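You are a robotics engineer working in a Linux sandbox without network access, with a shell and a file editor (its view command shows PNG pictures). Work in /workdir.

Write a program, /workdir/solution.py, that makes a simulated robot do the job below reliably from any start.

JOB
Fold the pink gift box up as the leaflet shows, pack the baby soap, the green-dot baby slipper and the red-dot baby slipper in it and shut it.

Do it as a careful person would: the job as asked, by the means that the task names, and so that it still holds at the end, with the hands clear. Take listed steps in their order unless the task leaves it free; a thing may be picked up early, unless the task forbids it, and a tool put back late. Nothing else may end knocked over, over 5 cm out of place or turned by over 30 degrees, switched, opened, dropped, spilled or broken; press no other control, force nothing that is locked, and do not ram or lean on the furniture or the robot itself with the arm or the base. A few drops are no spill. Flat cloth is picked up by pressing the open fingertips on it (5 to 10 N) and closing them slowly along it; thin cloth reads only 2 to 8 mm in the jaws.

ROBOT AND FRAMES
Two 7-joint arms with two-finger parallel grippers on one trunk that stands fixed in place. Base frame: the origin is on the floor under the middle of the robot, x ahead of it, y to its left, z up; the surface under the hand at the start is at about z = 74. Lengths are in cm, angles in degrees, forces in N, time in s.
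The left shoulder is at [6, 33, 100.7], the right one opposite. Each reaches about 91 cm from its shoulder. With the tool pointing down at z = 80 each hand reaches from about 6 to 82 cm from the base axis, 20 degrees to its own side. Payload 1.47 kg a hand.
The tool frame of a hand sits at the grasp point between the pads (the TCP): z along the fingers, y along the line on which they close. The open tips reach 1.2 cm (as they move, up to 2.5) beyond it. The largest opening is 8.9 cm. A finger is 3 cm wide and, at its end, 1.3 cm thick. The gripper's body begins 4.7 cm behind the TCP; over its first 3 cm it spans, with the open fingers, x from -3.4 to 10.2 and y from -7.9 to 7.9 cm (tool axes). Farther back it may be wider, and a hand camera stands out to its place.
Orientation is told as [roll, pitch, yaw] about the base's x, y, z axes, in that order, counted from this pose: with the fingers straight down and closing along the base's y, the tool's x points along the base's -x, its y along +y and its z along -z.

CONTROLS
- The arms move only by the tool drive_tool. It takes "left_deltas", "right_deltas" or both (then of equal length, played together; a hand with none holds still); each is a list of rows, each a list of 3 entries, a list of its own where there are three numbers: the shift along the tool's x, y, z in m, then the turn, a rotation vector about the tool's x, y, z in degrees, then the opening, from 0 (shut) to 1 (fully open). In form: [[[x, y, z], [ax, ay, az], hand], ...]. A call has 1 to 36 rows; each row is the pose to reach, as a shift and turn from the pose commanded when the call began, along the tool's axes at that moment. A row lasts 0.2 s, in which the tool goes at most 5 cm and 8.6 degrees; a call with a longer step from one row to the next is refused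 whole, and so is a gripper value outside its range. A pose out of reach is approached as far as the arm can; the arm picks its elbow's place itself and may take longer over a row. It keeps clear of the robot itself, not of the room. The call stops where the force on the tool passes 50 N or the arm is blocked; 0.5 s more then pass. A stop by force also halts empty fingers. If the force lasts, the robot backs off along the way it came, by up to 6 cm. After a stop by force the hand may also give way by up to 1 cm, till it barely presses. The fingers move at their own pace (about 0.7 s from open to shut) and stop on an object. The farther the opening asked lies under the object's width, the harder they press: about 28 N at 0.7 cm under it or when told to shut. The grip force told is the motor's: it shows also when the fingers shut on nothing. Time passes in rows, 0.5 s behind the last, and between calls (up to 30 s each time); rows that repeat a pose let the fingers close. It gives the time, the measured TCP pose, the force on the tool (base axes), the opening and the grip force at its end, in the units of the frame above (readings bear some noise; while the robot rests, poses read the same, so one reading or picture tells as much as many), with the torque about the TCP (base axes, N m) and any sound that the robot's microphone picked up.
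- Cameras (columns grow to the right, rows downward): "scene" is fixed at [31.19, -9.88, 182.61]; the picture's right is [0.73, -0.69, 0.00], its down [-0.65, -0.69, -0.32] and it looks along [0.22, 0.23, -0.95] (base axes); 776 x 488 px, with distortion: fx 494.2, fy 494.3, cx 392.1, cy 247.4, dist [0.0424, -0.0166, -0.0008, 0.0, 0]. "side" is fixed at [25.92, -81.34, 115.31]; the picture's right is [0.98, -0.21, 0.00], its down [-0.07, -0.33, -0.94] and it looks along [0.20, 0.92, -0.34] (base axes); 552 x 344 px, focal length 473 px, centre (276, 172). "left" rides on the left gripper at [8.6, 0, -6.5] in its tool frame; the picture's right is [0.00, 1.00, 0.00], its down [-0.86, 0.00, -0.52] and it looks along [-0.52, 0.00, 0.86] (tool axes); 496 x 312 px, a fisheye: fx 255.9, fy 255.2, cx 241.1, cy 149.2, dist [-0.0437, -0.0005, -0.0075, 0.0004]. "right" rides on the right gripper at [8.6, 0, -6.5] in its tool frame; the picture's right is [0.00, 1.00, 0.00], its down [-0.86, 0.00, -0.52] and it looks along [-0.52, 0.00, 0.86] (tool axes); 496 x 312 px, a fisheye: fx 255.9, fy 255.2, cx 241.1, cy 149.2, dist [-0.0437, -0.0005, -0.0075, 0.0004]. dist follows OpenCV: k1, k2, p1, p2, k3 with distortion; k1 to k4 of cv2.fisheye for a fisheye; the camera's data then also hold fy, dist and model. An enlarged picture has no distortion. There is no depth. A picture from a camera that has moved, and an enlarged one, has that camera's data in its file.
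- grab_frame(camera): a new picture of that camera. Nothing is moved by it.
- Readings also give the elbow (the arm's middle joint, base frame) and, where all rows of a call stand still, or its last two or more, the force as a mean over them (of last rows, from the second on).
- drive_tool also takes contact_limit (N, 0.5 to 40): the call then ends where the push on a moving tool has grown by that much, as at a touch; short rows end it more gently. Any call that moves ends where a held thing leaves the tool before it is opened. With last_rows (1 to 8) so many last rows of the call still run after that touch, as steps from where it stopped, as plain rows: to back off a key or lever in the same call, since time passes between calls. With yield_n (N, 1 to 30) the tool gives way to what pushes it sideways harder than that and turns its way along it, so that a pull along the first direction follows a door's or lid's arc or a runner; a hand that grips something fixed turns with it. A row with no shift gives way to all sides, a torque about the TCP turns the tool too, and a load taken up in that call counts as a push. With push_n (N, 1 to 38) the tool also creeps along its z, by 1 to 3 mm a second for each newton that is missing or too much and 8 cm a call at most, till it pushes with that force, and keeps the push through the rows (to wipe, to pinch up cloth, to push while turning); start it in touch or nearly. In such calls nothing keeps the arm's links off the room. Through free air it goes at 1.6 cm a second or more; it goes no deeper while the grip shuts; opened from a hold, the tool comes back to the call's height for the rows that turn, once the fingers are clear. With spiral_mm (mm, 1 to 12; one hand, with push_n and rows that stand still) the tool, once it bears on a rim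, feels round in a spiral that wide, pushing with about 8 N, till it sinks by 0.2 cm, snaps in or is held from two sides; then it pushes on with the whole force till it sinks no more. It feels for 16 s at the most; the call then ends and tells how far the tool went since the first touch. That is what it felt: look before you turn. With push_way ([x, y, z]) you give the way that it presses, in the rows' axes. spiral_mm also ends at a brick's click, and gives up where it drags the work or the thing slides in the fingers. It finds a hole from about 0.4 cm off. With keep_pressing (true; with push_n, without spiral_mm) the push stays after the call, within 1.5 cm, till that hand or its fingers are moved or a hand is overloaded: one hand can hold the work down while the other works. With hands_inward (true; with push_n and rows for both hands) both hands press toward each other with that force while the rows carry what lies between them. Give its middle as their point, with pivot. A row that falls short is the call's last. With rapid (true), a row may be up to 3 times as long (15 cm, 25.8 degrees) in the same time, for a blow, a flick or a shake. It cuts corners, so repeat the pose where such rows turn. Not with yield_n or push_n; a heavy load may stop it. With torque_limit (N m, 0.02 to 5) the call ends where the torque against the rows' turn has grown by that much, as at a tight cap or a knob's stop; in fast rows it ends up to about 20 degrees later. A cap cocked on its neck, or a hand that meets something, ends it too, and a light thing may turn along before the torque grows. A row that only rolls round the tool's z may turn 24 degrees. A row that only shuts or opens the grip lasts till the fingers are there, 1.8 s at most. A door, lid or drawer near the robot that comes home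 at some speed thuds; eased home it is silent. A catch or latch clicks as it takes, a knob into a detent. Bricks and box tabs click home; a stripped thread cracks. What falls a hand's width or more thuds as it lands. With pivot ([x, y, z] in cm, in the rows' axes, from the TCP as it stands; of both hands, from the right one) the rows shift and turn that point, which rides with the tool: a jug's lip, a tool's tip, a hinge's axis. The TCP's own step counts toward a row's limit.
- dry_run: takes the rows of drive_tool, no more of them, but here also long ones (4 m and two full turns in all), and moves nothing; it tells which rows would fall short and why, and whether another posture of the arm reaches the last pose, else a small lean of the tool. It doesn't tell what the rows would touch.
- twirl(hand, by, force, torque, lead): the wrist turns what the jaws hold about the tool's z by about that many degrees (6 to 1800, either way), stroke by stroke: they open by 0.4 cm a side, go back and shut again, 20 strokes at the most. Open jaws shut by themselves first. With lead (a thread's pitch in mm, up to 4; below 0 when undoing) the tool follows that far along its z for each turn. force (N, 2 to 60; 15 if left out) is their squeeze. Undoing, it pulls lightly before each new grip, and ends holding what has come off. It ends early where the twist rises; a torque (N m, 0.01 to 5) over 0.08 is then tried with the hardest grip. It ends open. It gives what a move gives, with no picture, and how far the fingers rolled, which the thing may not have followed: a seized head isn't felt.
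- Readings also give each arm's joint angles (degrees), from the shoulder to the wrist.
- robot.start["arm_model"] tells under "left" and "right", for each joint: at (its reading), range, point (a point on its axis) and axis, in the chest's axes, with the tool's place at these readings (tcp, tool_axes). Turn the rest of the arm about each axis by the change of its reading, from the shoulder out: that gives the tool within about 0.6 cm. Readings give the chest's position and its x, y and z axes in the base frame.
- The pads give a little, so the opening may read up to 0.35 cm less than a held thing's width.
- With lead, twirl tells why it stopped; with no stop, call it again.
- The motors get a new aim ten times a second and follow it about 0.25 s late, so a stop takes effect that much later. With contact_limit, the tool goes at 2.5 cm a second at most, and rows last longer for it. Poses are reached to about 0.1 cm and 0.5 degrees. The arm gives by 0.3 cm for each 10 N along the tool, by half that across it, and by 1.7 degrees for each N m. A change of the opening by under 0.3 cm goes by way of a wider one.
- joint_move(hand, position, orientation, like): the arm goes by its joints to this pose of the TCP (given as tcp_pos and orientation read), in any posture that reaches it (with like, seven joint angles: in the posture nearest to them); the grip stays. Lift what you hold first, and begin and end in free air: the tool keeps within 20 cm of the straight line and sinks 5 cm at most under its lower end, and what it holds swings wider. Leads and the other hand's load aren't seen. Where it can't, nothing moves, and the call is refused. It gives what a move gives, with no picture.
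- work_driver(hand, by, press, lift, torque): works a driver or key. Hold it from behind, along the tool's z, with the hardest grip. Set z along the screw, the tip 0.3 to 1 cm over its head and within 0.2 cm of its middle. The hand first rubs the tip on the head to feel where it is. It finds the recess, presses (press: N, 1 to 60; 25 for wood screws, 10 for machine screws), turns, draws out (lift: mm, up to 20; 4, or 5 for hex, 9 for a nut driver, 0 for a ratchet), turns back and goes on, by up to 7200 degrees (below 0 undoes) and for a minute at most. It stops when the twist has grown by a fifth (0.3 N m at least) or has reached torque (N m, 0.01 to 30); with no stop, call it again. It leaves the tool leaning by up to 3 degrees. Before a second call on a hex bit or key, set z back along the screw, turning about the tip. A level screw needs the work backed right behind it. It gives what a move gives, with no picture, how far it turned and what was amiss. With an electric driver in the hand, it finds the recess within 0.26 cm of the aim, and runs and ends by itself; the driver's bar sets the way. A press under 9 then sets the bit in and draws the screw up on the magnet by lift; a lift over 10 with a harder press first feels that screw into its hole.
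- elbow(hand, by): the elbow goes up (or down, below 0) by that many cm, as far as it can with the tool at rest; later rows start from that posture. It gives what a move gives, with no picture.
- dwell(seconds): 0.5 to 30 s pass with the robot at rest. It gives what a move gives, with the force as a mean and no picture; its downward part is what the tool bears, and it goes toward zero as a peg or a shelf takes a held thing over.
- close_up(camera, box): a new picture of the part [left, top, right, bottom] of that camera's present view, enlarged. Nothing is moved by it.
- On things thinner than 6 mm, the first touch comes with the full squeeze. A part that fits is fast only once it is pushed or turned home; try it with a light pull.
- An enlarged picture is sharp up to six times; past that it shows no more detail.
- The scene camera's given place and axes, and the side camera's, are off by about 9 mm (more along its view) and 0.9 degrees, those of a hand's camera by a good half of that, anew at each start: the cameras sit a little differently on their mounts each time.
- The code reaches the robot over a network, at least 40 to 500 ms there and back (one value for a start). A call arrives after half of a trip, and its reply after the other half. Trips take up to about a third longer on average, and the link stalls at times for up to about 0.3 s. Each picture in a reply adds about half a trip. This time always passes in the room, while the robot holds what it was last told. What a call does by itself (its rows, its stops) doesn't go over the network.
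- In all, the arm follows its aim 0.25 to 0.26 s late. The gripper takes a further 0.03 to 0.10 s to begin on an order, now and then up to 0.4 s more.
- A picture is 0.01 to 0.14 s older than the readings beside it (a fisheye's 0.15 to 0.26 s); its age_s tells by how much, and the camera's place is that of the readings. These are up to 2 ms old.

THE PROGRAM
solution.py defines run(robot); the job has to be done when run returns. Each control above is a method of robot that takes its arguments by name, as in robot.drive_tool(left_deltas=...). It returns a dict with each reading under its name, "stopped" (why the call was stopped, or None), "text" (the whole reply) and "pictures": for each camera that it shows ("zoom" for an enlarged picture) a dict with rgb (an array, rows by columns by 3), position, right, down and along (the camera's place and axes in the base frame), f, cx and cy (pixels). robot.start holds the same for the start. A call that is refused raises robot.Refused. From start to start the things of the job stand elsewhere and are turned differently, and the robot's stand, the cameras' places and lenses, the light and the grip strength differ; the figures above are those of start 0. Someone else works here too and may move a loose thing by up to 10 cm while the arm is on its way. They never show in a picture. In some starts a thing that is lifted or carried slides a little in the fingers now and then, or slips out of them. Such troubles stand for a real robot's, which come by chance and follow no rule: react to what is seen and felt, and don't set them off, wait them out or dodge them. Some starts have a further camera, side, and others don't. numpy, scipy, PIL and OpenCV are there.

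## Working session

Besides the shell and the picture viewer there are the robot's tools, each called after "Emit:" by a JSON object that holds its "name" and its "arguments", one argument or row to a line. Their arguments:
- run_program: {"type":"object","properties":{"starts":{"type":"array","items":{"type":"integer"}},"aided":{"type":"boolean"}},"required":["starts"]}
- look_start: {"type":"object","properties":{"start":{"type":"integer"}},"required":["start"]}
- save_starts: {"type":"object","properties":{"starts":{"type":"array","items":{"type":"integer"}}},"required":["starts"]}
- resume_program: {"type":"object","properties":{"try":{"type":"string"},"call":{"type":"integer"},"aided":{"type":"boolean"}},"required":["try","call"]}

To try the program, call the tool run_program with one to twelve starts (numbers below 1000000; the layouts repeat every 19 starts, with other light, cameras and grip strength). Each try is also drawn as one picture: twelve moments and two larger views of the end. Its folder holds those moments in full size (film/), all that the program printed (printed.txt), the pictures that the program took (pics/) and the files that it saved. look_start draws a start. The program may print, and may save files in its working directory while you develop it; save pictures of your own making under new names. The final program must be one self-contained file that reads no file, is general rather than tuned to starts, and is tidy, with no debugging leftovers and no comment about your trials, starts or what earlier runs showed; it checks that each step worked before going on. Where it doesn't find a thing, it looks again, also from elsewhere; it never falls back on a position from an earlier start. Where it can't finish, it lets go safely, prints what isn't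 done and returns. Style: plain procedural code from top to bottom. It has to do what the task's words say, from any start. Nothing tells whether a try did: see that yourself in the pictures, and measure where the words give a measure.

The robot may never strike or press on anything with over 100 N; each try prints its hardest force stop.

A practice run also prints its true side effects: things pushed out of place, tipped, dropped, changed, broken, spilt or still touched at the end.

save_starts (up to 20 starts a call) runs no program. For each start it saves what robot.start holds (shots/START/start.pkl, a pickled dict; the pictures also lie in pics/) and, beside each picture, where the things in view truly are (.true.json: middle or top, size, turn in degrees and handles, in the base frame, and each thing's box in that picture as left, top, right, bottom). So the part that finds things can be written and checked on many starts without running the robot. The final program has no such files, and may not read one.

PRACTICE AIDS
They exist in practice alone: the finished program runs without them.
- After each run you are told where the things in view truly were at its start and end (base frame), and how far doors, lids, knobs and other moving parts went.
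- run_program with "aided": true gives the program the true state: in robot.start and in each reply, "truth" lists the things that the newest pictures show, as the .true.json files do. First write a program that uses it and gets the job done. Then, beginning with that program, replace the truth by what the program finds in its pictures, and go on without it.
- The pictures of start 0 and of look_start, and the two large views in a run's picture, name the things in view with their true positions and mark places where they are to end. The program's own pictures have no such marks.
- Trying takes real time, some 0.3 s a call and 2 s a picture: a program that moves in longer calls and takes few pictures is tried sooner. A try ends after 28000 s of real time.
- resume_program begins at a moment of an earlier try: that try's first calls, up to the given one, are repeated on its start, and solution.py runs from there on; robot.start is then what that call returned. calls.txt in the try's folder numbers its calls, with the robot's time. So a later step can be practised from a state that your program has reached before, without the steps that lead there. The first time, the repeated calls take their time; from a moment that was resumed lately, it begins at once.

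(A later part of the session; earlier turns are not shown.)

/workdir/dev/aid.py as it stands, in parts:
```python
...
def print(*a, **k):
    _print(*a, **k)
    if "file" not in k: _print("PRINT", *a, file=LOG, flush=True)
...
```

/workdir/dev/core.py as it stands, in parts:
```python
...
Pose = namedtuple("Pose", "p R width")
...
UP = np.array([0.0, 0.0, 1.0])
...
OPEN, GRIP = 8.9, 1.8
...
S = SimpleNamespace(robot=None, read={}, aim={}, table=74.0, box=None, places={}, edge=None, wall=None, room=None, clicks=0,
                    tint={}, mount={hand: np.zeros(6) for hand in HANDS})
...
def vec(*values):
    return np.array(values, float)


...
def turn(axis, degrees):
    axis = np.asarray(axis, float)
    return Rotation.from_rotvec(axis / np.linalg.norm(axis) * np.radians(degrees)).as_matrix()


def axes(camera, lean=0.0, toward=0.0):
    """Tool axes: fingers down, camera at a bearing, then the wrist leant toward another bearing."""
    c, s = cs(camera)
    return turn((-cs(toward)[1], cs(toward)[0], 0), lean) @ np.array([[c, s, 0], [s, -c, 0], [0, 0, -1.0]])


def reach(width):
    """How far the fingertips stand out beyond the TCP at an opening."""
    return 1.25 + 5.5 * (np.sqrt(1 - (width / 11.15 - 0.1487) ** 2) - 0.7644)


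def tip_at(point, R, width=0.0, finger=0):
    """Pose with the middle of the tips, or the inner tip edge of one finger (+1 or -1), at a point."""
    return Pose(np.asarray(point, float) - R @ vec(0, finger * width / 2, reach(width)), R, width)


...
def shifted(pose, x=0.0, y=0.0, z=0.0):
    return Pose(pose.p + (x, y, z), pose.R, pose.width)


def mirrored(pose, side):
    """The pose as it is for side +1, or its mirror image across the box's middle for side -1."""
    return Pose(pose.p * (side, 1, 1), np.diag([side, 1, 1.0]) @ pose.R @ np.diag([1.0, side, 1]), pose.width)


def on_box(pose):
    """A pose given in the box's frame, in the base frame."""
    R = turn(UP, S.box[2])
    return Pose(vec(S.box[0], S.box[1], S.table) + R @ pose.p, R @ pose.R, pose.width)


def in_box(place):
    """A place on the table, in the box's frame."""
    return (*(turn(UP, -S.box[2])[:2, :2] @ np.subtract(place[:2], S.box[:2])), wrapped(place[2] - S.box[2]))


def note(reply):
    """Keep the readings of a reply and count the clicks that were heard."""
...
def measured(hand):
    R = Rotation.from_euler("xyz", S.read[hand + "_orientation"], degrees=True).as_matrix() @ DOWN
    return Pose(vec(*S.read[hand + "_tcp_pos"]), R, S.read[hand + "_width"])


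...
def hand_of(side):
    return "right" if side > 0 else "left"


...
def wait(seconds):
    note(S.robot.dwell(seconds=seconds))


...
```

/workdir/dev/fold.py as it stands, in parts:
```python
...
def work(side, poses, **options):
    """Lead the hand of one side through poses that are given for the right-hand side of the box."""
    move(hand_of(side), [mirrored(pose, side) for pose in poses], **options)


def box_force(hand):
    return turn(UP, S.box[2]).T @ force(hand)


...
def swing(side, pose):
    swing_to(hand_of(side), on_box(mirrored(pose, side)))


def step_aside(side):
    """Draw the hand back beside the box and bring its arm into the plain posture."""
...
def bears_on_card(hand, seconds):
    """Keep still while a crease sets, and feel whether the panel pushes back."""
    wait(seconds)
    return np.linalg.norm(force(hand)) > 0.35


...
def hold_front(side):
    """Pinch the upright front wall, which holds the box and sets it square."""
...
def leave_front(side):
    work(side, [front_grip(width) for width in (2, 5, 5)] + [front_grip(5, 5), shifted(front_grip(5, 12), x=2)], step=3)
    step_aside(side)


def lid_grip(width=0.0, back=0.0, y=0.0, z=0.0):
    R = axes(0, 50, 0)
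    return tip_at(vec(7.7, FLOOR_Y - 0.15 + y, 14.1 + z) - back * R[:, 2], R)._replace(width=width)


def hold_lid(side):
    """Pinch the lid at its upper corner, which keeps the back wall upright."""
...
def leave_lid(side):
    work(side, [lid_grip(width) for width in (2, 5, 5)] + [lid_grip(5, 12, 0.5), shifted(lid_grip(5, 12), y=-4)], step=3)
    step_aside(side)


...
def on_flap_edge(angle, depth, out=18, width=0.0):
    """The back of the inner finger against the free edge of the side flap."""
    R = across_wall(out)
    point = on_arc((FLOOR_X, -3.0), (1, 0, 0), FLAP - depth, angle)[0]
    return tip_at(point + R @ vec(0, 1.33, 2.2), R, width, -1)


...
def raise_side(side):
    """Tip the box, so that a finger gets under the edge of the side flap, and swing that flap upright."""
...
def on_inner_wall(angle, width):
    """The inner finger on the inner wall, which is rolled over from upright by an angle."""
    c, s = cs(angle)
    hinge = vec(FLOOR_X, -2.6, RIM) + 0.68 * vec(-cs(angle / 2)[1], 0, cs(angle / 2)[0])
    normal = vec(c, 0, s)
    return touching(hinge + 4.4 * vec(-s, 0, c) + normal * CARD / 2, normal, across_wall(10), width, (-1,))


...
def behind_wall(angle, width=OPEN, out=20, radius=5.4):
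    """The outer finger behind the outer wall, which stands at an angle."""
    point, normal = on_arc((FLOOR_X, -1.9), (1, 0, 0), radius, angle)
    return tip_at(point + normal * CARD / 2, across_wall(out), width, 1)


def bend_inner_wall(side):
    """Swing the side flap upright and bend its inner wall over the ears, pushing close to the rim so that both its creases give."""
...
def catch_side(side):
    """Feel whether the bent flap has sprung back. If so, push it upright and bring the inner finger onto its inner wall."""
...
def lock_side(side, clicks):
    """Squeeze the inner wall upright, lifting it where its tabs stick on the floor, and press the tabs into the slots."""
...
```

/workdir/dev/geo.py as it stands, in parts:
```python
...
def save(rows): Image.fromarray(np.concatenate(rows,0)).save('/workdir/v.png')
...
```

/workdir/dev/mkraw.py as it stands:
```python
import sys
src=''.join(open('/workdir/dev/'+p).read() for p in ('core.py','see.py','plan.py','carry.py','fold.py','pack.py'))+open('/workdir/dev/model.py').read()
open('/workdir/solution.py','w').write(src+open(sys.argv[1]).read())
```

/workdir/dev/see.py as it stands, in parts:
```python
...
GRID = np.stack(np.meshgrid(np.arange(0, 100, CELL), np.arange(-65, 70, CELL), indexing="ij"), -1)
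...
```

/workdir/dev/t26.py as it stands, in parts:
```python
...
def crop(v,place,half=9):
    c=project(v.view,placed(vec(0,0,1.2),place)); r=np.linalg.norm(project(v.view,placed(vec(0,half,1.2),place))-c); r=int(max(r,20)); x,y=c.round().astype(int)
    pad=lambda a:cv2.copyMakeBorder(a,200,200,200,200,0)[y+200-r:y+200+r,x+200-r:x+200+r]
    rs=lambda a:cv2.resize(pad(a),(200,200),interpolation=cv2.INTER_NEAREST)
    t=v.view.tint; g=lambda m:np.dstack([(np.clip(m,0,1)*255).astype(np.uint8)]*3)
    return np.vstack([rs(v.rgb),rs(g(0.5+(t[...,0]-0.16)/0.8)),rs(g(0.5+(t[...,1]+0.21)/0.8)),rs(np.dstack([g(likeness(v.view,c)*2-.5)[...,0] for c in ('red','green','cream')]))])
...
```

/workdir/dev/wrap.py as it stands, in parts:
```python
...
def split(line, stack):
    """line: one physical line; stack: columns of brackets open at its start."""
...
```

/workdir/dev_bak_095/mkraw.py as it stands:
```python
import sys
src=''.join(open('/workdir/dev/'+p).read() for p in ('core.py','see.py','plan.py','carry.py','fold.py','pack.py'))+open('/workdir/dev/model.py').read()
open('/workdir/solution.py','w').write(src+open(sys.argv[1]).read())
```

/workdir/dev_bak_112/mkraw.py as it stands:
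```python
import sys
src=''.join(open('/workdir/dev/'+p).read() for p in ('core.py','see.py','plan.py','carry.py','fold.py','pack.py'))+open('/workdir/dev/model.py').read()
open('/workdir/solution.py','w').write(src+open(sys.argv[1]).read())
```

```bash
cd /workdir/dev; cat > x9.py <<'EOF'

_drive = drive
N = [0]
def snap():
    if S.snap:
        try:
            S.robot.close_up(camera="scene", box=S.zoom)
        except Exception as e:
            print(e)
def drive(ways, *a, **k):
    r = _drive(ways, *a, **k)
    for h in ways:
        m = measured(h); tip = m.p + m.R @ vec(0, 0, reach(m.width))
        N[0] += 1
        print(N[0], h, 'F', np.round(box_force(h), 1).tolist(), 'other', np.round(box_force('left' if h == 'right' else 'right'), 1).tolist(), 'tip', np.round(in_box((*tip[:2], 0))[:2], 1).tolist(), round(tip[2] - S.table, 2), 'w', m.width, r, S.read.get('heard'))
    snap()
    return r

def setup(robot):
    S.robot = robot
    robot.start.setdefault("arm_model", S.model)
    note(robot.start); wait(0.5)
    S.read.setdefault("chest position", [0, 0, 100.7])
    P = tip_at((22, -2, 17), axes(30, 15, 0)); m = measured("right")
    yaw = Rotation.from_matrix(m.R @ P.R.T).as_euler("xyz", degrees=True)[2]
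    o = m.p - turn(UP, yaw) @ P.p
    S.box = (o[0], o[1], yaw); print(S.box, o[2])
    S.aim = {"right": on_box(P), "left": on_box(mirrored(lid_grip(z=-0.3), -1))}
    print(S.aim["left"].p, measured("left").p, measured("left").width)
    S.wall = 70; S.room = np.full(GRID.shape[:2], 20.0)
    pic = robot.grab_frame(camera="scene")["pictures"]["scene"]
    d = on_box(Pose(vec(9, 0, 4), np.eye(3), 0)).p - pic["position"]
    u, v = pic["cx"] + pic["f"] * (d @ pic["right"]) / (d @ pic["along"]), pic["cy"] + pic["f"] * (d @ pic["down"]) / (d @ pic["along"])
    S.zoom = [int(u - 70), int(v - 55), int(u + 70), int(v + 55)]
    S.snap = 1
    robot.grab_frame(camera="right"); robot.grab_frame(camera="left")

def run(robot):
    setup(robot)
    clicks = S.clicks + 2
    snap()
    _w = work
    bend_inner_wall(1)
    robot.grab_frame(camera="right"); robot.grab_frame(camera="left")
    print('lock')
    lock_side(1, clicks)
    robot.grab_frame(camera="right"); robot.grab_frame(camera="left")
    print(S.clicks)
EOF
python3 mkraw.py x9.py; ls ../runs/112_start259/pics | tail -3
```

```text
120_right.png
130_right.json
130_right.png
```

Emit:
{"name": "resume_program", "arguments": {
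  "try": "112_start259",
  "call": 214
}}

```text
start 259: the program ran to its end; ended at 543 s after 35 calls; force stops 0; side effects: gift lid is still touched; gift left dust is still touched; picture: runs/113_start259/film.png
truly, at the start (base frame, cm): pink gift box middle [37.9, -3.2, 74.1], turned -63.0 degrees; baby soap middle [33.5, 28.5, 75.2], turned -159.0 degrees; pink gift box inside top [38.2, -3.1, 74.3], turned -63.0 degrees; green-dot baby slipper middle [47.7, 29.6, 75.6], turned -46.0 degrees; red-dot baby slipper middle [35.4, -33.5, 75.6], turned -86.0 degrees; pink gift box right outer wall middle [44.2, -15.6, 74.1], turned to 0.0 degrees (shut 90.0, open 0.0); pink gift box right wall top middle [45.8, -18.6, 74.1], turned to 0.0 degrees (shut 90.0, open 0.0); pink gift box right inner wall middle [47.3, -21.6, 74.1], turned to 0.0 degrees (shut 90.0, open 0.0); pink gift box right front ear middle [35.8, -19.1, 74.1], turned to -0.0 degrees (shut 90.0, open 0.0); pink gift box right back ear middle [52.0, -10.9, 74.1], turned to 0.0 degrees (shut 90.0, open 0.0); pink gift box front wall middle [29.7, -7.4, 74.1], turned to 0.0 degrees (shut 90.0, open 0.0); pink gift box back wall middle [46.1, 1.0, 74.1], turned to -0.0 degrees (shut 90.0, open 0.0); pink gift box right lid wing middle [59.7, -5.5, 74.1], turned to 0.0 degrees (shut 90.0, open 0.0); pink gift box left back ear middle [39.9, 12.7, 74.1], turned to 0.0 degrees (shut 90.0, open 0.0); pink gift box left lid wing middle [48.8, 15.8, 74.1], turned to 0.0 degrees (shut 90.0, open 0.0); pink gift box left outer wall middle [31.5, 9.1, 74.1], turned to 0.0 degrees (shut 90.0, open 0.0)
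truly, at the end (base frame, cm): pink gift box middle [46.5, -1.0, 74.2], turned -90.0 degrees; baby soap middle [34.1, 31.7, 75.2], turned -150.0 degrees; pink gift box inside top [46.9, -1.0, 74.3], turned -90.0 degrees; green-dot baby slipper middle [47.2, 33.4, 75.6], turned -91.0 degrees; red-dot baby slipper middle [35.4, -33.5, 75.6], turned -86.0 degrees; pink gift box left lid wing middle [53.1, 11.0, 86.3], turned to 0.1 degrees (shut 90.0, open 0.0); pink gift box lid middle [53.1, -1.0, 86.2], turned to 4.5 degrees (shut 90.0, open 0.0); pink gift box tuck flap middle [53.0, -1.0, 94.9], turned to -0.0 degrees (shut 90.0, open 0.0); pink gift box left back ear middle [50.2, 9.9, 77.3], turned to 81.4 degrees (shut 90.0, open 0.0); pink gift box left inner wall middle [46.6, 16.8, 81.0], turned to 1.3 degrees (shut 90.0, open 0.0); pink gift box left wall top middle [46.6, 14.7, 78.4], turned to 8.6 degrees (shut 90.0, open 0.0); pink gift box right lid wing middle [53.1, -13.0, 86.3], turned to 0.3 degrees (shut 90.0, open 0.0); pink gift box left outer wall middle [46.5, 12.2, 76.2], turned to 41.2 degrees (shut 90.0, open 0.0); pink gift box back wall middle [52.9, -1.0, 77.2], turned to 85.9 degrees (shut 90.0, open 0.0); pink gift box left front ear middle [42.5, 10.0, 77.5], turned to 80.3 degrees (shut 90.0, open 0.0); pink gift box right inner wall middle [46.5, -21.6, 74.3], turned to -0.1 degrees (shut 90.0, open 0.0)
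truly, parts that move: pink gift box right outer wall turns from 90 (shut) to 0 (open) degrees: 0 at the start, -0.8 to 6 on the way, 0.6 at the end; pink gift box right wall top turns from 90 (shut) to 0 (open) degrees: 0 at the start, -0.2 to 0 on the way, 0 at the end; pink gift box right inner wall turns from 90 (shut) to 0 (open) degrees: 0 at the start, -0.1 to 0.2 on the way, -0.1 at the end; pink gift box right front ear turns from 90 (shut) to 0 (open) degrees: -0 at the start, -18.1 to 146.5 on the way, 84.4 at the end; pink gift box right back ear turns from 90 (shut) to 0 (open) degrees: 0 at the start, -26.9 to 143.6 on the way, 82.5 at the end; pink gift box front wall turns from 90 (shut) to 0 (open) degrees: 0 at the start, -2.8 to 144.4 on the way, 81.8 at the end; pink gift box back wall turns from 90 (shut) to 0 (open) degrees: -0 at the start, -0 to 147.4 on the way, 85.9 at the end; pink gift box right lid wing turns from 90 (shut) to 0 (open) degrees: 0 at the start, 0 to 1.6 on the way, 0.3 at the end
(np.float64(47.032302187025245), np.float64(-0.41342711704229984), np.float64(-90.18297874620974)) 74.0000095492687
[53.06294063  9.17071704 89.39710413] [53.1   9.03 89.65] 0.32
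1 right F [0.0, -0.4, 0.4] other [1.1, 1.3, 5.8] tip [21.7, -2.2] 6.49 w 0.0 None None
2 right F [-0.1, 1.2, -0.6] other [-0.8, 0.8, 3.9] tip [14.8, -2.2] 9.14 w 7.22 None None
3 right F [-0.2, -0.3, 0.7] other [-0.6, 0.4, 4.1] tip [9.0, -1.3] 6.44 w 5.58 None None
4 right F [0.7, -0.3, 0.4] other [0.1, 0.2, 4.8] tip [9.4, -1.8] 6.54 w 3.19 None None
5 right F [0.4, 0.2, 0.3] other [-0.5, -0.0, 4.2] tip [9.4, -1.8] 5.77 w 3.19 None None
6 right F [0.1, -0.2, -0.1] other [-0.0, 0.9, 4.4] tip [8.6, -1.9] 3.33 w 4.79 None None
lock
7 right F [0.3, -0.2, 0.1] other [-0.2, 0.8, 3.9] tip [8.4, -1.7] 2.66 w 5.22 None None
8 right F [3.8, -1.4, 0.0] other [-2.9, 1.4, 4.7] tip [10.7, -1.7] 1.8 w 0.3 None None
9 right F [0.0, 0.0, -0.4] other [-2.2, 1.4, 5.8] tip [15.6, -1.7] 10.92 w 8.91 None None
10 right F [-0.5, 0.4, -0.1] other [-2.1, -0.1, 4.9] tip [23.0, -1.0] 11.11 w 0.0 None None
11 right F [0.2, -1.0, 0.0] other [-1.7, 0.5, 3.8] tip [24.3, -2.0] 16.52 w 0.0 None None
12 right F [-0.0, 0.0, -0.0] other [-0.6, 0.6, 4.7] tip [22.0, -2.0] 17.02 w 0.0 None None
0
```

```bash
cd /workdir; cp solution_tested_112.py solution.py; ls runs/113_start259 runs/113_start259/pics runs/113_start259/film; sed -n 1,215p runs/112_start259/calls.txt | awk '{printf "%s:%s:%s ", $1,$2,substr($4,1,5)}'; echo; head -5 runs/113_start259/calls.txt
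```

```text
runs/113_start259:
calls.txt
film
film.png
pics
printed.txt
solution.py

runs/113_start259/film:
00_0s.png
01_24s.png
02_53s.png
03_77s.png
04_101s.png
05_128s.png
06_180s.png
07_226s.png
08_286s.png
09_361s.png
10_452s.png
11_543s.png

runs/113_start259/pics:
259_scene.json
259_scene.png
260_right.json
260_right.png
261_left.json
261_left.png
262_zoom.json
262_zoom.png
265_zoom.json
265_zoom.png
267_zoom.json
267_zoom.png
269_zoom.json
269_zoom.png
271_zoom.json
271_zoom.png
273_zoom.json
273_zoom.png
275_zoom.json
275_zoom.png
276_right.json
276_right.png
277_left.json
277_left.png
279_zoom.json
279_zoom.png
282_zoom.json
282_zoom.png
284_zoom.json
284_zoom.png
286_zoom.json
286_zoom.png
288_zoom.json
288_zoom.png
291_zoom.json
291_zoom.png
292_right.json
292_right.png
293_left.json
293_left.png
1:1.5:drive 2:3.0:drive 3:6.6:joint 4:10.3:joint 5:11.5:dwell 6:11.7:grab_ 7:13.1:dwell 8:13.3:grab_ 9:16.1:joint 10:18.5:joint 11:19.7:dwell 12:19.9:grab_ 13:21.3:dwell 14:21.5:grab_ 15:23.9:joint 16:26.3:joint 17:27.6:dwell 18:27.8:grab_ 19:29.2:dwell 20:29.4:grab_ 21:42.1:joint 22:43.3:dwell 23:43.5:grab_ 24:45.3:joint 25:46.6:drive 26:47.8:dwell 27:48.1:grab_ 28:49.4:drive 29:51.5:drive 30:53.9:drive 31:55.2:drive 32:56.4:drive 33:58.9:drive 34:61.0:drive 35:62.9:joint 36:64.1:dwell 37:64.3:grab_ 38:66.7:joint 39:68.0:drive 40:69.3:dwell 41:69.5:grab_ 42:70.9:drive 43:73.0:drive 44:75.6:drive 45:76.9:drive 46:78.0:drive 47:80.1:drive 48:81.7:drive 49:83.6:drive 50:85.1:drive 51:88.9:joint 52:91.2:joint 53:92.4:dwell 54:92.7:grab_ 55:94.0:dwell 56:94.2:grab_ 57:101.7:joint 58:102.9:dwell 59:103.2:grab_ 60:105.2:joint 61:106.5:drive 62:107.7:dwell 63:108.0:grab_ 64:109.3:drive 65:111.4:drive 66:114.3:drive 67:115.7:drive 68:117.6:drive 69:120.2:drive 70:122.4:drive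 71:124.3:drive 72:125.9:drive 73:127.0:joint 74:129.4:joint 75:130.7:dwell 76:130.9:grab_ 77:132.2:dwell 78:132.5:grab_ 79:143.5:joint 80:146.0:joint 81:147.2:drive 82:148.4:dwell 83:148.6:grab_ 84:150.0:dwell 85:150.2:grab_ 86:152.4:drive 87:158.0:drive 88:163.3:drive 89:164.9:drive 90:167.1:drive 91:169.2:drive 92:172.3:joint 93:175.3:joint 94:176.6:dwell 95:176.8:grab_ 96:178.1:dwell 97:178.3:grab_ 98:184.1:joint 99:187.7:joint 100:190.8:drive 101:192.7:drive 102:194.0:drive 103:195.8:drive 104:197.0:dwell 105:197.2:grab_ 106:198.3:drive 107:200.0:drive 108:202.3:drive 109:204.4:drive 110:206.0:drive 111:212.7:drive 112:214.7:drive 113:216.2:drive 114:220.6:drive 115:224.4:drive 116:227.0:drive 117:230.1:drive 118:232.9:drive 119:238.4:drive 120:241.0:drive 121:243.9:drive 122:245.7:drive 123:247.0:drive 124:248.8:drive 125:250.3:drive 126:252.3:drive 127:254.0:drive 128:259.1:drive 129:265.9:dwell 130:269.0:drive 131:274.2:drive 132:279.2:drive 133:284.2:drive 134:290.9:dwell 135:295.2:drive 136:297.3:drive 137:300.1:joint 138:301.0:drive 139:304.2:drive 140:306.5:drive 141:307.9:drive 142:309.2:drive 143:310.9:drive 144:312.2:drive 145:313.9:joint 146:315.5:drive 147:319.4:drive 148:325.2:drive 149:329.9:dwell 150:333.3:drive 151:339.8:drive 152:346.6:drive 153:351.3:dwell 154:354.1:drive 155:355.8:drive 156:358.1:joint 157:359.1:drive 158:362.2:drive 159:364.8:drive 160:366.2:drive 161:368.5:drive 162:370.3:drive 163:372.1:joint 164:373.4:drive 165:377.4:drive 166:383.1:drive 167:387.8:dwell 168:391.2:drive 169:396.9:drive 170:402.9:drive 171:407.6:dwell 172:410.3:drive 173:411.8:drive 174:414.2:joint 175:415.2:drive 176:417.8:joint 177:419.6:drive 178:421.8:drive 179:424.1:drive 180:425.4:drive 181:427.4:drive 182:433.9:drive 183:437.6:dwell 184:440.8:drive 185:442.0:drive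 186:444.3:joint 187:445.3:drive 188:448.4:drive 189:450.7:drive 190:452.1:drive 191:454.4:drive 192:456.3:drive 193:458.0:joint 194:459.4:drive 195:462.1:joint 196:463.8:drive 197:466.0:drive 198:468.4:drive 199:469.9:drive 200:471.3:drive 201:473.2:drive 202:479.8:drive 203:483.5:dwell 204:486.8:drive 205:487.9:drive 206:490.5:joint 207:491.5:drive 208:494.8:drive 209:498.1:drive 210:499.5:drive 211:501.8:drive 212:504.5:drive 213:507.0:joint 214:508.3:drive 215:510.7:joint 
1 1.5 s drive_tool
2 3.0 s drive_tool
3 6.6 s joint_move
4 10.1 s joint_move
5 11.3 s dwell
```

View /workdir/runs/113_start259/film.png

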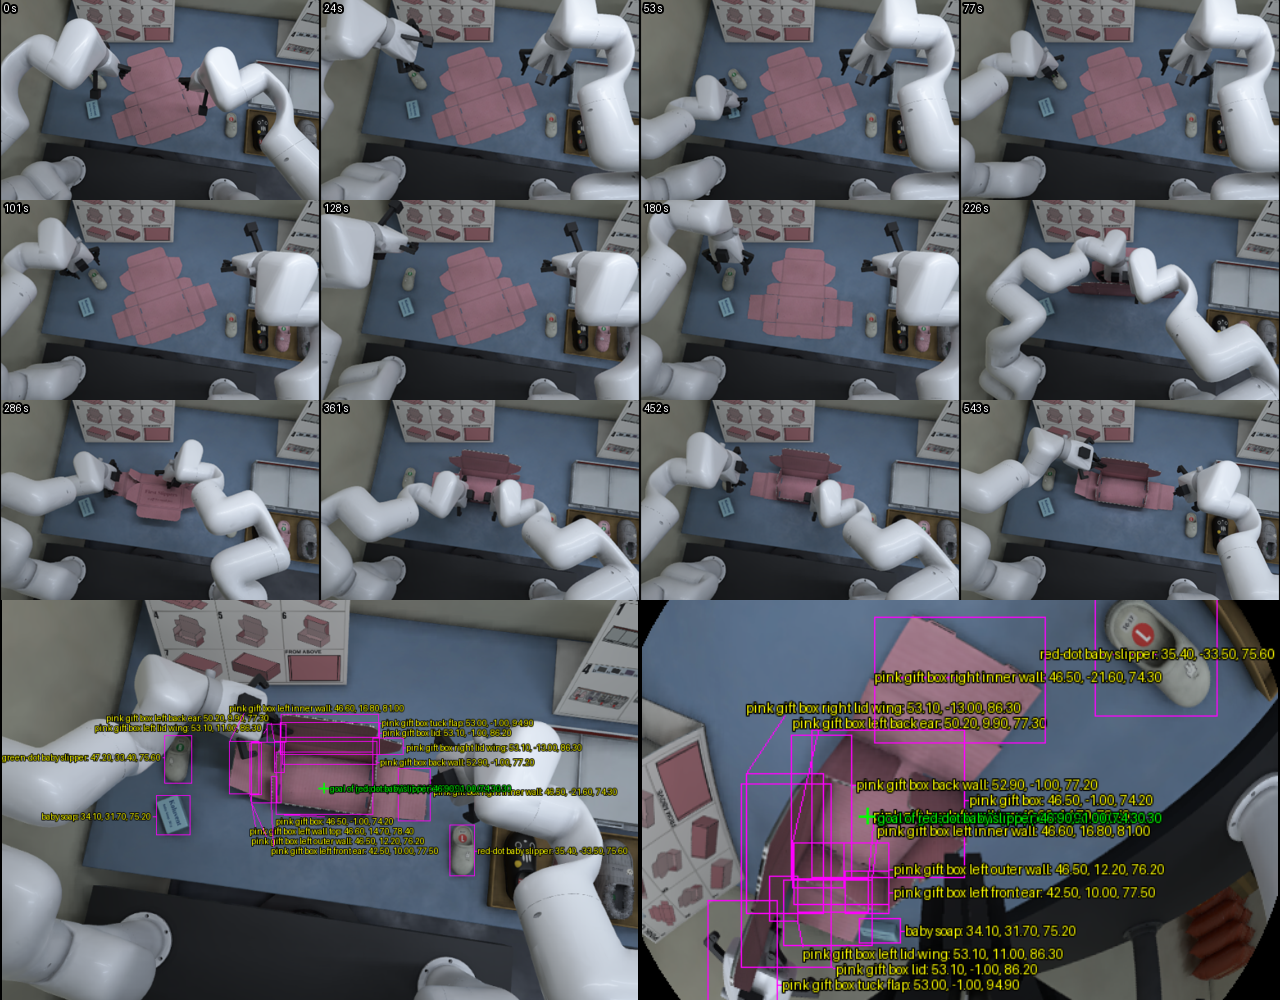

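```bash
cd /workdir; python3 - <<'EOF'
import glob,re
for d in sorted(glob.glob('runs/101_start*')+glob.glob('runs/112_start*')):
    L=[l.split() for l in open(d+'/calls.txt')]
    s=''.join({'drive_tool':'d','joint_move':'J','dwell':'w'}.get(l[3],'g') for l in L)
    m=[(x.start(),len(x[1])-4) for x in re.finditer(r'J(d{5,11})wddJd',s)]
    print(d,len(L),m[:3])
EOF
cd dev; cat > x10.py <<'EOF'

_drive = drive
N = [0]
def drive(ways, *a, **k):
    r = _drive(ways, *a, **k)
    for h in ways:
        m = measured(h); tip = m.p + m.R @ vec(0, 0, reach(m.width))
        N[0] += 1
        if S.talk: print(N[0], h, 'F', np.round(box_force(h), 1).tolist(), 'tip', np.round(in_box((*tip[:2], 0))[:2], 2).tolist(), round(tip[2] - S.table, 2), 'w', m.width, r, S.read.get('heard'))
    return r

def setup(robot):
    S.robot = robot
    robot.start.setdefault("arm_model", S.model)
    note(robot.start); wait(0.5)
    S.read.setdefault("chest position", [0, 0, 100.7])
    P = tip_at((22, -2, 17), axes(30, 15, 0)); m = measured("right")
    yaw = Rotation.from_matrix(m.R @ P.R.T).as_euler("xyz", degrees=True)[2]
    o = m.p - turn(UP, yaw) @ P.p
    S.box = (o[0], o[1], yaw); print(S.box, o[2])
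    S.aim = {"right": on_box(P), "left": on_box(mirrored(lid_grip(z=-0.3), -1))}
    S.wall = 70; S.room = np.full(GRID.shape[:2], 20.0)
    S.talk = 0

def run(robot):
    setup(robot)
    hold_front(1); leave_lid(-1); hold_front(-1); leave_front(1)
    S.talk = 1
    raise_side(1)
    S.talk = 0
    hold_front(1); leave_front(-1); hold_lid(-1); leave_front(1)
    S.talk = 1
    print('bend')
    bend_inner_wall(1)
    print('lock')
    lock_side(1, S.clicks + 2)
    robot.grab_frame(camera="right")
    print(S.clicks)
EOF
python3 mkraw.py x10.py
```

```text
runs/101_start236 415 [(178, 2), (197, 2), (351, 2)]
runs/101_start237 372 [(139, 3), (159, 2), (309, 2)]
runs/101_start238 379 [(144, 2), (163, 3), (316, 2)]
runs/101_start239 388 [(143, 2), (162, 3), (325, 2)]
runs/101_start240 389 [(153, 1), (171, 4), (326, 2)]
runs/101_start241 394 [(155, 2), (174, 3), (331, 2)]
runs/101_start242 379 [(142, 3), (162, 3), (315, 2)]
runs/101_start243 408 [(173, 2), (192, 2), (345, 2)]
runs/101_start244 391 [(156, 3), (176, 2), (329, 2)]
runs/101_start245 411 [(191, 2), (348, 2)]
runs/101_start246 413 [(176, 3), (196, 2), (351, 2)]
runs/101_start247 410 [(177, 2), (196, 2), (348, 2)]
runs/112_start248 456 [(174, 4), (195, 2), (393, 2)]
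runs/112_start249 359 [(122, 2), (141, 3), (296, 2)]
runs/112_start250 428 [(182, 4), (203, 2), (366, 2)]
runs/112_start251 399 [(157, 2), (176, 3), (335, 2)]
runs/112_start252 479 [(195, 2), (214, 3), (415, 2)]
runs/112_start253 613 [(171, 2), (190, 3), (550, 2)]
runs/112_start254 392 [(157, 3), (177, 2), (330, 2)]
runs/112_start255 413 [(177, 3), (197, 2), (351, 2)]
runs/112_start256 374 [(140, 2), (159, 3), (312, 2)]
runs/112_start257 405 [(166, 2), (185, 3), (343, 2)]
runs/112_start258 456 [(143, 2), (162, 3), (393, 2)]
runs/112_start259 300 [(175, 2), (194, 3)]
```

Emit:
{"name": "resume_program", "arguments": {
  "try": "112_start259",
  "call": 214
}}

```text
start 259: the program ran to its end; ended at 636 s after 64 calls; force stops 0; side effects: gift lid is still touched; gift left dust is still touched; picture: runs/114_start259/film.png
truly, at the start (base frame, cm): pink gift box middle [37.9, -3.2, 74.1], turned -63.0 degrees; baby soap middle [33.5, 28.5, 75.2], turned -159.0 degrees; pink gift box inside top [38.2, -3.1, 74.3], turned -63.0 degrees; green-dot baby slipper middle [47.7, 29.6, 75.6], turned -46.0 degrees; red-dot baby slipper middle [35.4, -33.5, 75.6], turned -86.0 degrees; pink gift box right outer wall middle [44.2, -15.6, 74.1], turned to 0.0 degrees (shut 90.0, open 0.0); pink gift box right wall top middle [45.8, -18.6, 74.1], turned to 0.0 degrees (shut 90.0, open 0.0); pink gift box right inner wall middle [47.3, -21.6, 74.1], turned to 0.0 degrees (shut 90.0, open 0.0); pink gift box right front ear middle [35.8, -19.1, 74.1], turned to -0.0 degrees (shut 90.0, open 0.0); pink gift box right back ear middle [52.0, -10.9, 74.1], turned to 0.0 degrees (shut 90.0, open 0.0); pink gift box front wall middle [29.7, -7.4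, 74.1], turned to 0.0 degrees (shut 90.0, open 0.0); pink gift box back wall middle [46.1, 1.0, 74.1], turned to -0.0 degrees (shut 90.0, open 0.0); pink gift box right lid wing middle [59.7, -5.5, 74.1], turned to 0.0 degrees (shut 90.0, open 0.0); pink gift box left back ear middle [39.9, 12.7, 74.1], turned to 0.0 degrees (shut 90.0, open 0.0); pink gift box left lid wing middle [48.8, 15.8, 74.1], turned to 0.0 degrees (shut 90.0, open 0.0); pink gift box left outer wall middle [31.5, 9.1, 74.1], turned to 0.0 degrees (shut 90.0, open 0.0)
truly, at the end (base frame, cm): pink gift box middle [46.5, -0.5, 74.2], turned -91.0 degrees; baby soap middle [34.1, 31.7, 75.2], turned -150.0 degrees; pink gift box inside top [46.9, -0.5, 74.3], turned -91.0 degrees; green-dot baby slipper middle [47.2, 33.4, 75.6], turned -91.0 degrees; red-dot baby slipper middle [35.4, -33.5, 75.6], turned -86.0 degrees; pink gift box left lid wing middle [53.3, 11.4, 86.3], turned to -0.1 degrees (shut 90.0, open 0.0); pink gift box lid middle [53.1, -0.6, 86.2], turned to 6.0 degrees (shut 90.0, open 0.0); pink gift box tuck flap middle [53.1, -0.6, 94.9], turned to -0.0 degrees (shut 90.0, open 0.0); pink gift box left back ear middle [50.4, 10.5, 77.3], turned to 78.8 degrees (shut 90.0, open 0.0); pink gift box left inner wall middle [46.7, 17.7, 80.6], turned to 1.2 degrees (shut 90.0, open 0.0); pink gift box left wall top middle [46.7, 15.4, 78.2], turned to 8.4 degrees (shut 90.0, open 0.0); pink gift box right lid wing middle [53.0, -12.5, 86.3], turned to 0.3 degrees (shut 90.0, open 0.0); pink gift box left outer wall middle [46.6, 12.8, 76.0], turned to 37.9 degrees (shut 90.0, open 0.0); pink gift box back wall middle [52.9, -0.6, 77.2], turned to 84.6 degrees (shut 90.0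, open 0.0); pink gift box left front ear middle [42.9, 10.5, 77.3], turned to 80.3 degrees (shut 90.0, open 0.0); pink gift box right wall top middle [46.3, -11.0, 80.3], turned to 89.6 degrees (shut 90.0, open 0.0)
truly, parts that move: pink gift box right outer wall turns from 90 (shut) to 0 (open) degrees: 0 at the start, 0 to 90.4 on the way, 89.5 at the end; pink gift box right wall top turns from 90 (shut) to 0 (open) degrees: 0 at the start, 0 to 98.1 on the way, 89.6 at the end; pink gift box right inner wall turns from 90 (shut) to 0 (open) degrees: 0 at the start, -0.1 to 108.1 on the way, 89.7 at the end; pink gift box right front ear turns from 90 (shut) to 0 (open) degrees: -0 at the start, -0 to 90.4 on the way, 89.5 at the end; pink gift box right back ear turns from 90 (shut) to 0 (open) degrees: 0 at the start, 0 to 90.4 on the way, 89.5 at the end; pink gift box front wall turns from 90 (shut) to 0 (open) degrees: 0 at the start, 0 to 90.6 on the way, 85.6 at the end; pink gift box back wall turns from 90 (shut) to 0 (open) degrees: -0 at the start, -0 to 87.8 on the way, 84.6 at the end; pink gift box right lid wing turns from 90 (shut) to 0 (open) degrees: 0 at the start, 0 to 0.3 on the way, 0.3 at the end
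(np.float64(47.032302187025245), np.float64(-0.41342711704229984), np.float64(-90.18297874620974)) 74.0000095492687
13 right F [-0.2, -1.2, 0.7] tip [25.96, -1.8] 1.09 w 0.0 None None
14 left F [0.3, 0.5, 0.4] tip [-5.88, -6.21] 4.0 w 0.28 None None
15 right F [4.3, 0.9, 0.9] tip [24.37, -2.16] 0.73 w 0.0 None None
16 left F [-1.2, -1.0, 6.2] tip [-5.62, -6.09] 3.47 w 0.32 None None
17 right F [1.0, 0.3, 0.3] tip [23.75, -2.08] 1.99 w 0.0 None None
18 right F [0.9, 0.8, -0.7] tip [11.2, -2.13] 10.64 w 0.0 None None
19 right F [1.4, 0.2, 0.0] tip [23.05, -2.24] 15.53 w 0.0 None None
20 right F [0.7, -0.2, 0.3] tip [21.82, 1.13] 17.79 w 0.0 None None
21 right F [-0.3, -0.2, -0.3] tip [22.0, -1.95] 17.01 w 0.0 None None
bend
34 right F [-0.3, -0.4, 0.0] tip [22.25, -1.96] 6.65 w 0.0 None None
35 right F [1.4, -1.3, 1.5] tip [14.88, -2.19] 9.24 w 7.18 None None
36 right F [0.9, 0.3, 1.5] tip [8.99, -1.26] 6.35 w 5.63 None None
37 right F [-0.3, 0.2, 2.1] tip [9.51, -1.95] 6.41 w 3.2 None None
38 right F [-0.3, 0.2, 2.1] tip [9.51, -1.95] 6.41 w 3.2 None None
39 right F [1.4, -2.0, 4.9] tip [9.47, -1.87] 5.7 w 3.2 None None
40 right F [0.5, 0.5, 2.1] tip [8.7, -1.86] 3.12 w 4.81 None None
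lock
41 right F [0.4, -0.2, 2.0] tip [8.45, -1.77] 2.44 w 5.22 None None
42 right F [-0.4, 0.6, 4.2] tip [10.58, -1.76] 1.98 w 0.95 None None
43 right F [1.4, -5.3, 19.7] tip [10.6, -1.73] 1.86 w 0.95 None None
44 right F [2.0, -2.6, 23.8] tip [10.58, -1.71] 1.77 w 0.95 None click, click
45 right F [-0.2, -0.2, -0.1] tip [10.69, -1.68] 1.64 w 1.75 None click, click
46 right F [-0.0, 0.3, -0.1] tip [10.41, -1.61] 8.42 w 0.02 None click, click
47 right F [-0.9, 0.6, 0.3] tip [10.49, -1.73] 7.09 w 0.02 None click, click
48 right F [3.4, -4.8, 16.8] tip [10.34, -1.71] 6.85 w 0.02 None click, click
49 right F [1.6, -0.7, 17.2] tip [10.35, -1.71] 6.85 w 0.02 None click, click
50 right F [0.9, -2.9, 21.4] tip [10.34, -1.71] 6.85 w 0.02 None click, click
51 right F [0.8, -0.7, 0.5] tip [15.12, -1.62] 10.75 w 0.02 None click, click
52 right F [0.3, 0.2, 0.5] tip [23.22, -1.05] 11.07 w 0.02 None click, click
53 right F [0.1, 0.7, 0.6] tip [24.24, -1.85] 16.89 w 0.02 None click, click
54 right F [0.0, 0.1, -0.2] tip [22.03, -1.95] 17.0 w 0.02 None click, click
2
```

```bash
cd /workdir; cp solution_tested_112.py solution.py
```

```text
(no output)
```

```bash
cd /workdir; python3 - <<'EOF'
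import glob,re
for d in sorted(glob.glob('runs/101_start*')+glob.glob('runs/112_start*')):
    L=[l.split() for l in open(d+'/calls.txt')]
    s=''.join({'drive_tool':'d','joint_move':'J','dwell':'w'}.get(l[3],'g') for l in L)
    t=[float(l[1]) for l in L]
    for x in list(re.finditer(r'J(d{17,40})J',s))[-3:]:
        a=x.start()
        if a>200-60 and abs(t[a+2]-t[a+1]-3.4)<0.8:
            print(d[-3:],a+1,' '.join('%.1f'%(t[i+1]-t[i]) for i in range(a,min(a+17,x.end()-1))), len(x[1])); break
EOF
ls runs/112_start259/film; python3 - <<'EOF'
from PIL import Image
import glob
fs=sorted(glob.glob('/workdir/runs/112_start259/film/*.png'))[-3:]
ims=[Image.open(f) for f in fs]; print(ims[0].size)
W,H=ims[0].size
box=(int(W*.33),int(H*.2),int(W*.75),int(H*.65))
out=Image.new('RGB',(1500,340))
for i,im in enumerate(ims): out.paste(im.crop(box).resize((500,340),Image.LANCZOS),(500*i,0))
out.save('/workdir/v.png')
EOF
```

```text
236 217 2.0 3.1 3.5 2.1 1.3 1.0 2.1 1.0 4.6 1.6 2.0 2.2 0.9 1.6 1.4 1.1 1.2 19
237 179 1.3 3.2 3.5 2.0 1.3 0.9 2.2 1.0 4.6 1.6 1.4 1.4 2.4 2.3 1.1 1.6 1.4 20
238 184 1.4 3.2 3.4 2.0 1.0 2.2 1.0 4.7 1.5 1.6 2.2 2.2 1.0 1.6 1.6 1.2 1.2 18
239 183 1.4 3.4 3.5 2.7 0.9 1.1 2.3 1.2 4.8 1.7 1.7 2.5 2.3 1.1 1.7 1.5 1.3 20
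240 193 1.3 3.3 3.5 2.1 1.0 2.3 1.1 4.5 1.9 1.7 2.1 2.3 2.3 1.1 1.7 1.5 1.2 21
241 195 1.6 3.2 3.5 2.1 1.4 0.8 2.3 1.0 4.6 1.7 1.7 2.2 2.3 1.1 1.7 1.4 1.5 19
242 183 1.1 3.2 3.3 2.4 0.7 1.0 2.2 0.9 4.6 1.6 2.1 2.2 1.0 1.5 1.4 1.1 1.2 18
243 212 1.3 3.2 3.4 2.1 0.8 1.0 2.2 1.2 4.6 1.7 2.2 2.2 1.1 1.6 1.5 1.2 1.2 18
244 196 1.3 3.4 3.5 2.6 0.9 1.1 2.3 1.2 4.8 1.7 1.7 2.3 2.4 1.1 1.8 1.5 1.3 20
245 211 1.3 3.2 3.4 1.9 1.0 2.2 1.0 4.6 1.5 1.6 1.4 2.3 2.2 1.0 1.5 1.4 1.2 21
246 216 1.6 3.4 3.6 2.2 1.2 2.4 1.3 4.9 1.7 1.8 1.7 2.8 2.4 2.0 1.8 1.7 1.4 19
247 216 1.3 3.2 3.5 2.0 1.2 1.1 2.2 1.1 4.6 1.6 1.7 2.4 2.2 1.2 1.7 1.4 1.3 20
248 215 1.4 3.5 3.6 2.6 1.0 1.2 2.4 1.2 4.6 1.8 1.6 1.7 2.6 2.4 1.2 1.9 1.6 23
249 162 1.3 3.3 3.5 2.6 1.1 2.2 1.1 4.4 1.7 1.6 2.5 2.3 1.0 1.7 1.5 1.5 1.3 19
250 223 1.5 3.4 3.5 2.1 1.2 2.3 1.2 4.9 1.7 1.6 1.5 2.5 2.4 1.1 1.8 1.5 1.3 21
251 197 1.2 3.3 3.4 2.0 1.3 0.8 2.2 1.1 4.4 1.7 1.6 2.2 2.3 1.0 1.6 1.5 1.2 21
252 235 1.7 3.4 3.7 2.5 1.1 1.3 2.4 1.3 4.9 1.9 1.9 1.6 2.7 2.5 1.2 1.9 1.7 21
253 211 1.2 3.2 3.4 1.9 1.4 1.0 2.1 1.0 4.5 1.5 1.6 1.3 1.4 2.6 2.2 0.9 1.6 23
254 197 1.3 3.2 3.4 2.5 1.0 2.2 1.0 4.5 1.6 1.6 2.2 2.2 1.0 1.6 1.3 1.2 1.2 19
255 217 1.1 3.2 3.4 2.3 0.8 1.0 2.1 1.0 9.3 1.6 1.9 2.2 2.2 1.0 1.6 1.4 1.2 19
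256 180 1.3 3.3 3.6 2.1 1.2 1.1 2.3 1.1 9.7 1.7 2.3 2.3 1.1 1.7 1.5 1.3 1.3 19
257 206 1.7 3.2 3.4 2.0 0.7 1.2 2.2 1.0 4.4 1.6 1.4 1.3 2.4 2.2 1.0 1.6 1.3 22
258 183 1.3 3.1 3.4 2.5 1.0 2.3 1.0 4.5 1.6 1.6 2.1 2.2 1.0 1.5 1.4 1.4 1.1 18
259 215 1.3 3.4 3.6 2.4 1.5 1.4 1.0 2.3 1.2 4.8 1.8 1.5 1.6 1.6 1.5 2.6 2.4 27
00_0s.png
01_24s.png
02_54s.png
03_94s.png
04_123s.png
05_163s.png
06_205s.png
07_259s.png
08_325s.png
09_458s.png
10_568s.png
11_686s.png
(640, 400)
```

View /workdir/runs/112_start259/film.png

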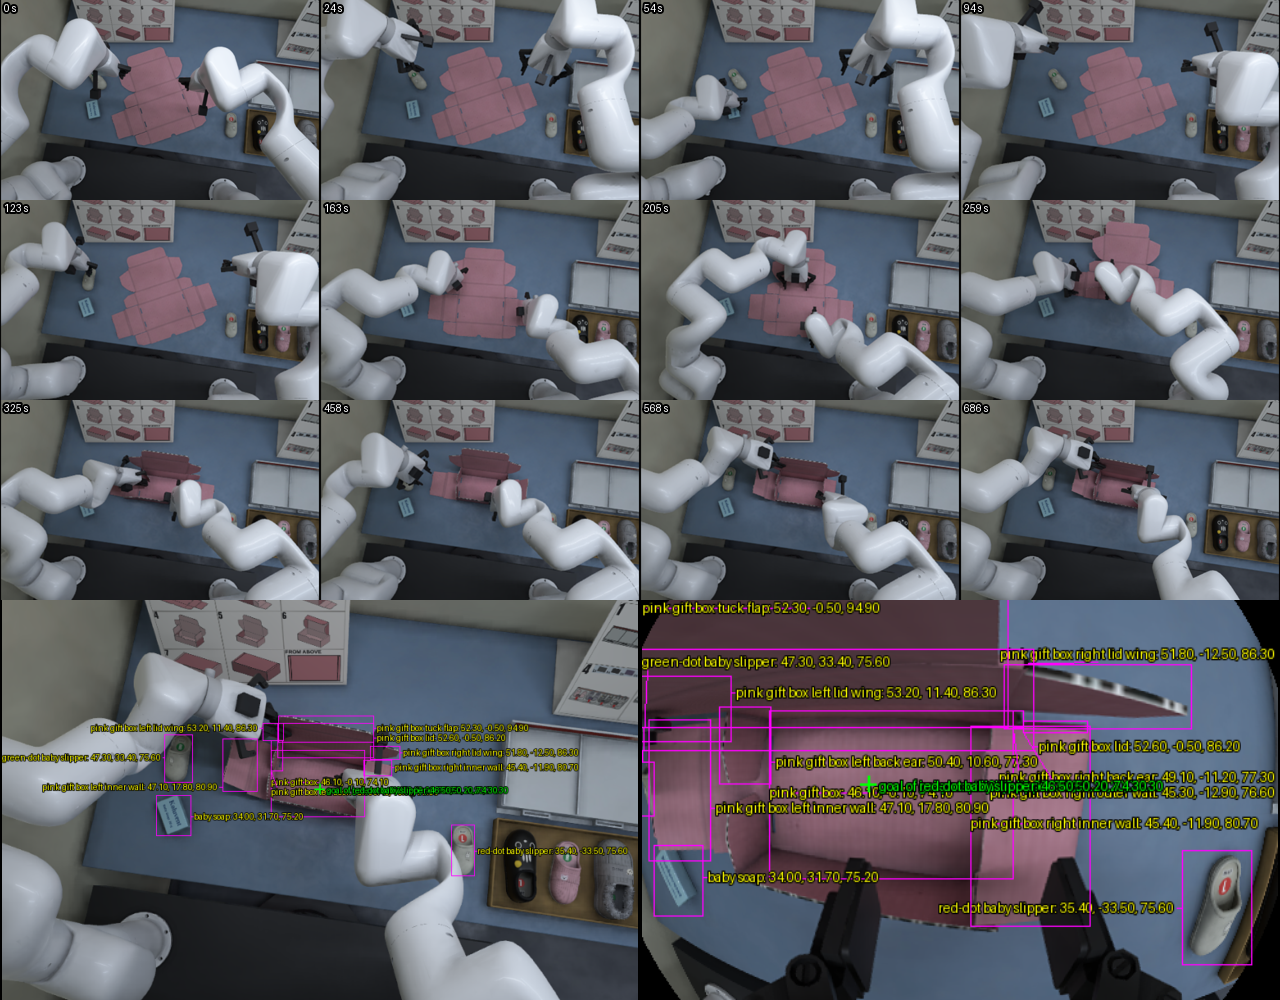

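```bash
cd /workdir/dev; python3 - <<'EOF'
s=open('x10.py').read()
s=s[:s.index('def run(robot)')]+'''
def crease_rim(side):
    work(side, [behind_wall(90, width, 12, 6.98 - 0.31 * width) for width in np.linspace(5.2, 3.2, 6)], step=0.7)
    work(side, [behind_wall(90, 3.2, 12, 5.25)], step=0.4)
    work(side, [behind_wall(90, *stage) for stage in ((3.6, 10, 4.7), (4.0, 8, 4.1), (4.4, 6, 3.45), (4.8, 3, 2.95))], step=0.5)

def catch_new(side):
    way = [shifted(behind_wall(28), x=0.6 + 0.36 * z, z=z) for z in (11, 6, 0)] + [behind_wall(angle) for angle in (35, 50, 65, 76)]
    swing(side, way[0])
    work(side, way[1:3], step=2)
    work(side, way[3:], step=0.6)
    if not bears_on_card(hand_of(side), 3):
        work(side, [way[-2], shifted(way[-2], x=4, z=9), way[0]], step=2)
        step_aside(side)
        return False
    work(side, [behind_wall(91, width) for width in (OPEN, 8, 7, 6, 5.2)], step=0.4)
    return True

def run(robot):
    setup(robot)
    hold_front(1); leave_lid(-1); hold_front(-1); leave_front(1)
    raise_side(1)
    hold_front(1); leave_front(-1); hold_lid(-1); leave_front(1)
    side = 1
    swing(side, shifted(on_flap_edge(40, -1.5), x=2, z=8))
    work(side, [shifted(on_flap_edge(40, -1.5), x=1, z=6), on_flap_edge(40, -1.0)])
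    stages = ((46, 0.4), (55, 0.6, 18, 1), (65, 0.7, 15, 3), (78, 0.7, 10, 5), (92, 0.7, 10, 7.2))
    work(side, [on_flap_edge(*stage) for stage in stages], step=0.8)
    work(side, [on_inner_wall(*stage) for stage in ((30, 7.2), (65, 7.2), (88, 7.2), (95, 6.4), (96, 5.6))], step=0.7)
    work(side, [behind_wall(91, *stage) for stage in ((5.2, 14, 5), (5.2, 8, 4))], step=0.4)
    S.talk = 1
    print('lock without rim push')
    lock_side(1, 2)
    print(S.clicks)
    if S.clicks < 2:
        print('old retry', catch_side(1))
        lock_side(1, 2)
        print(S.clicks)
    if S.clicks < 2:
        print('new retry', catch_new(1))
        crease_rim(1)
        lock_side(1, 2)
        print(S.clicks)
'''
open('x11.py','w').write(s)
EOF
python3 mkraw.py x11.py
```

```text
(no output)
```

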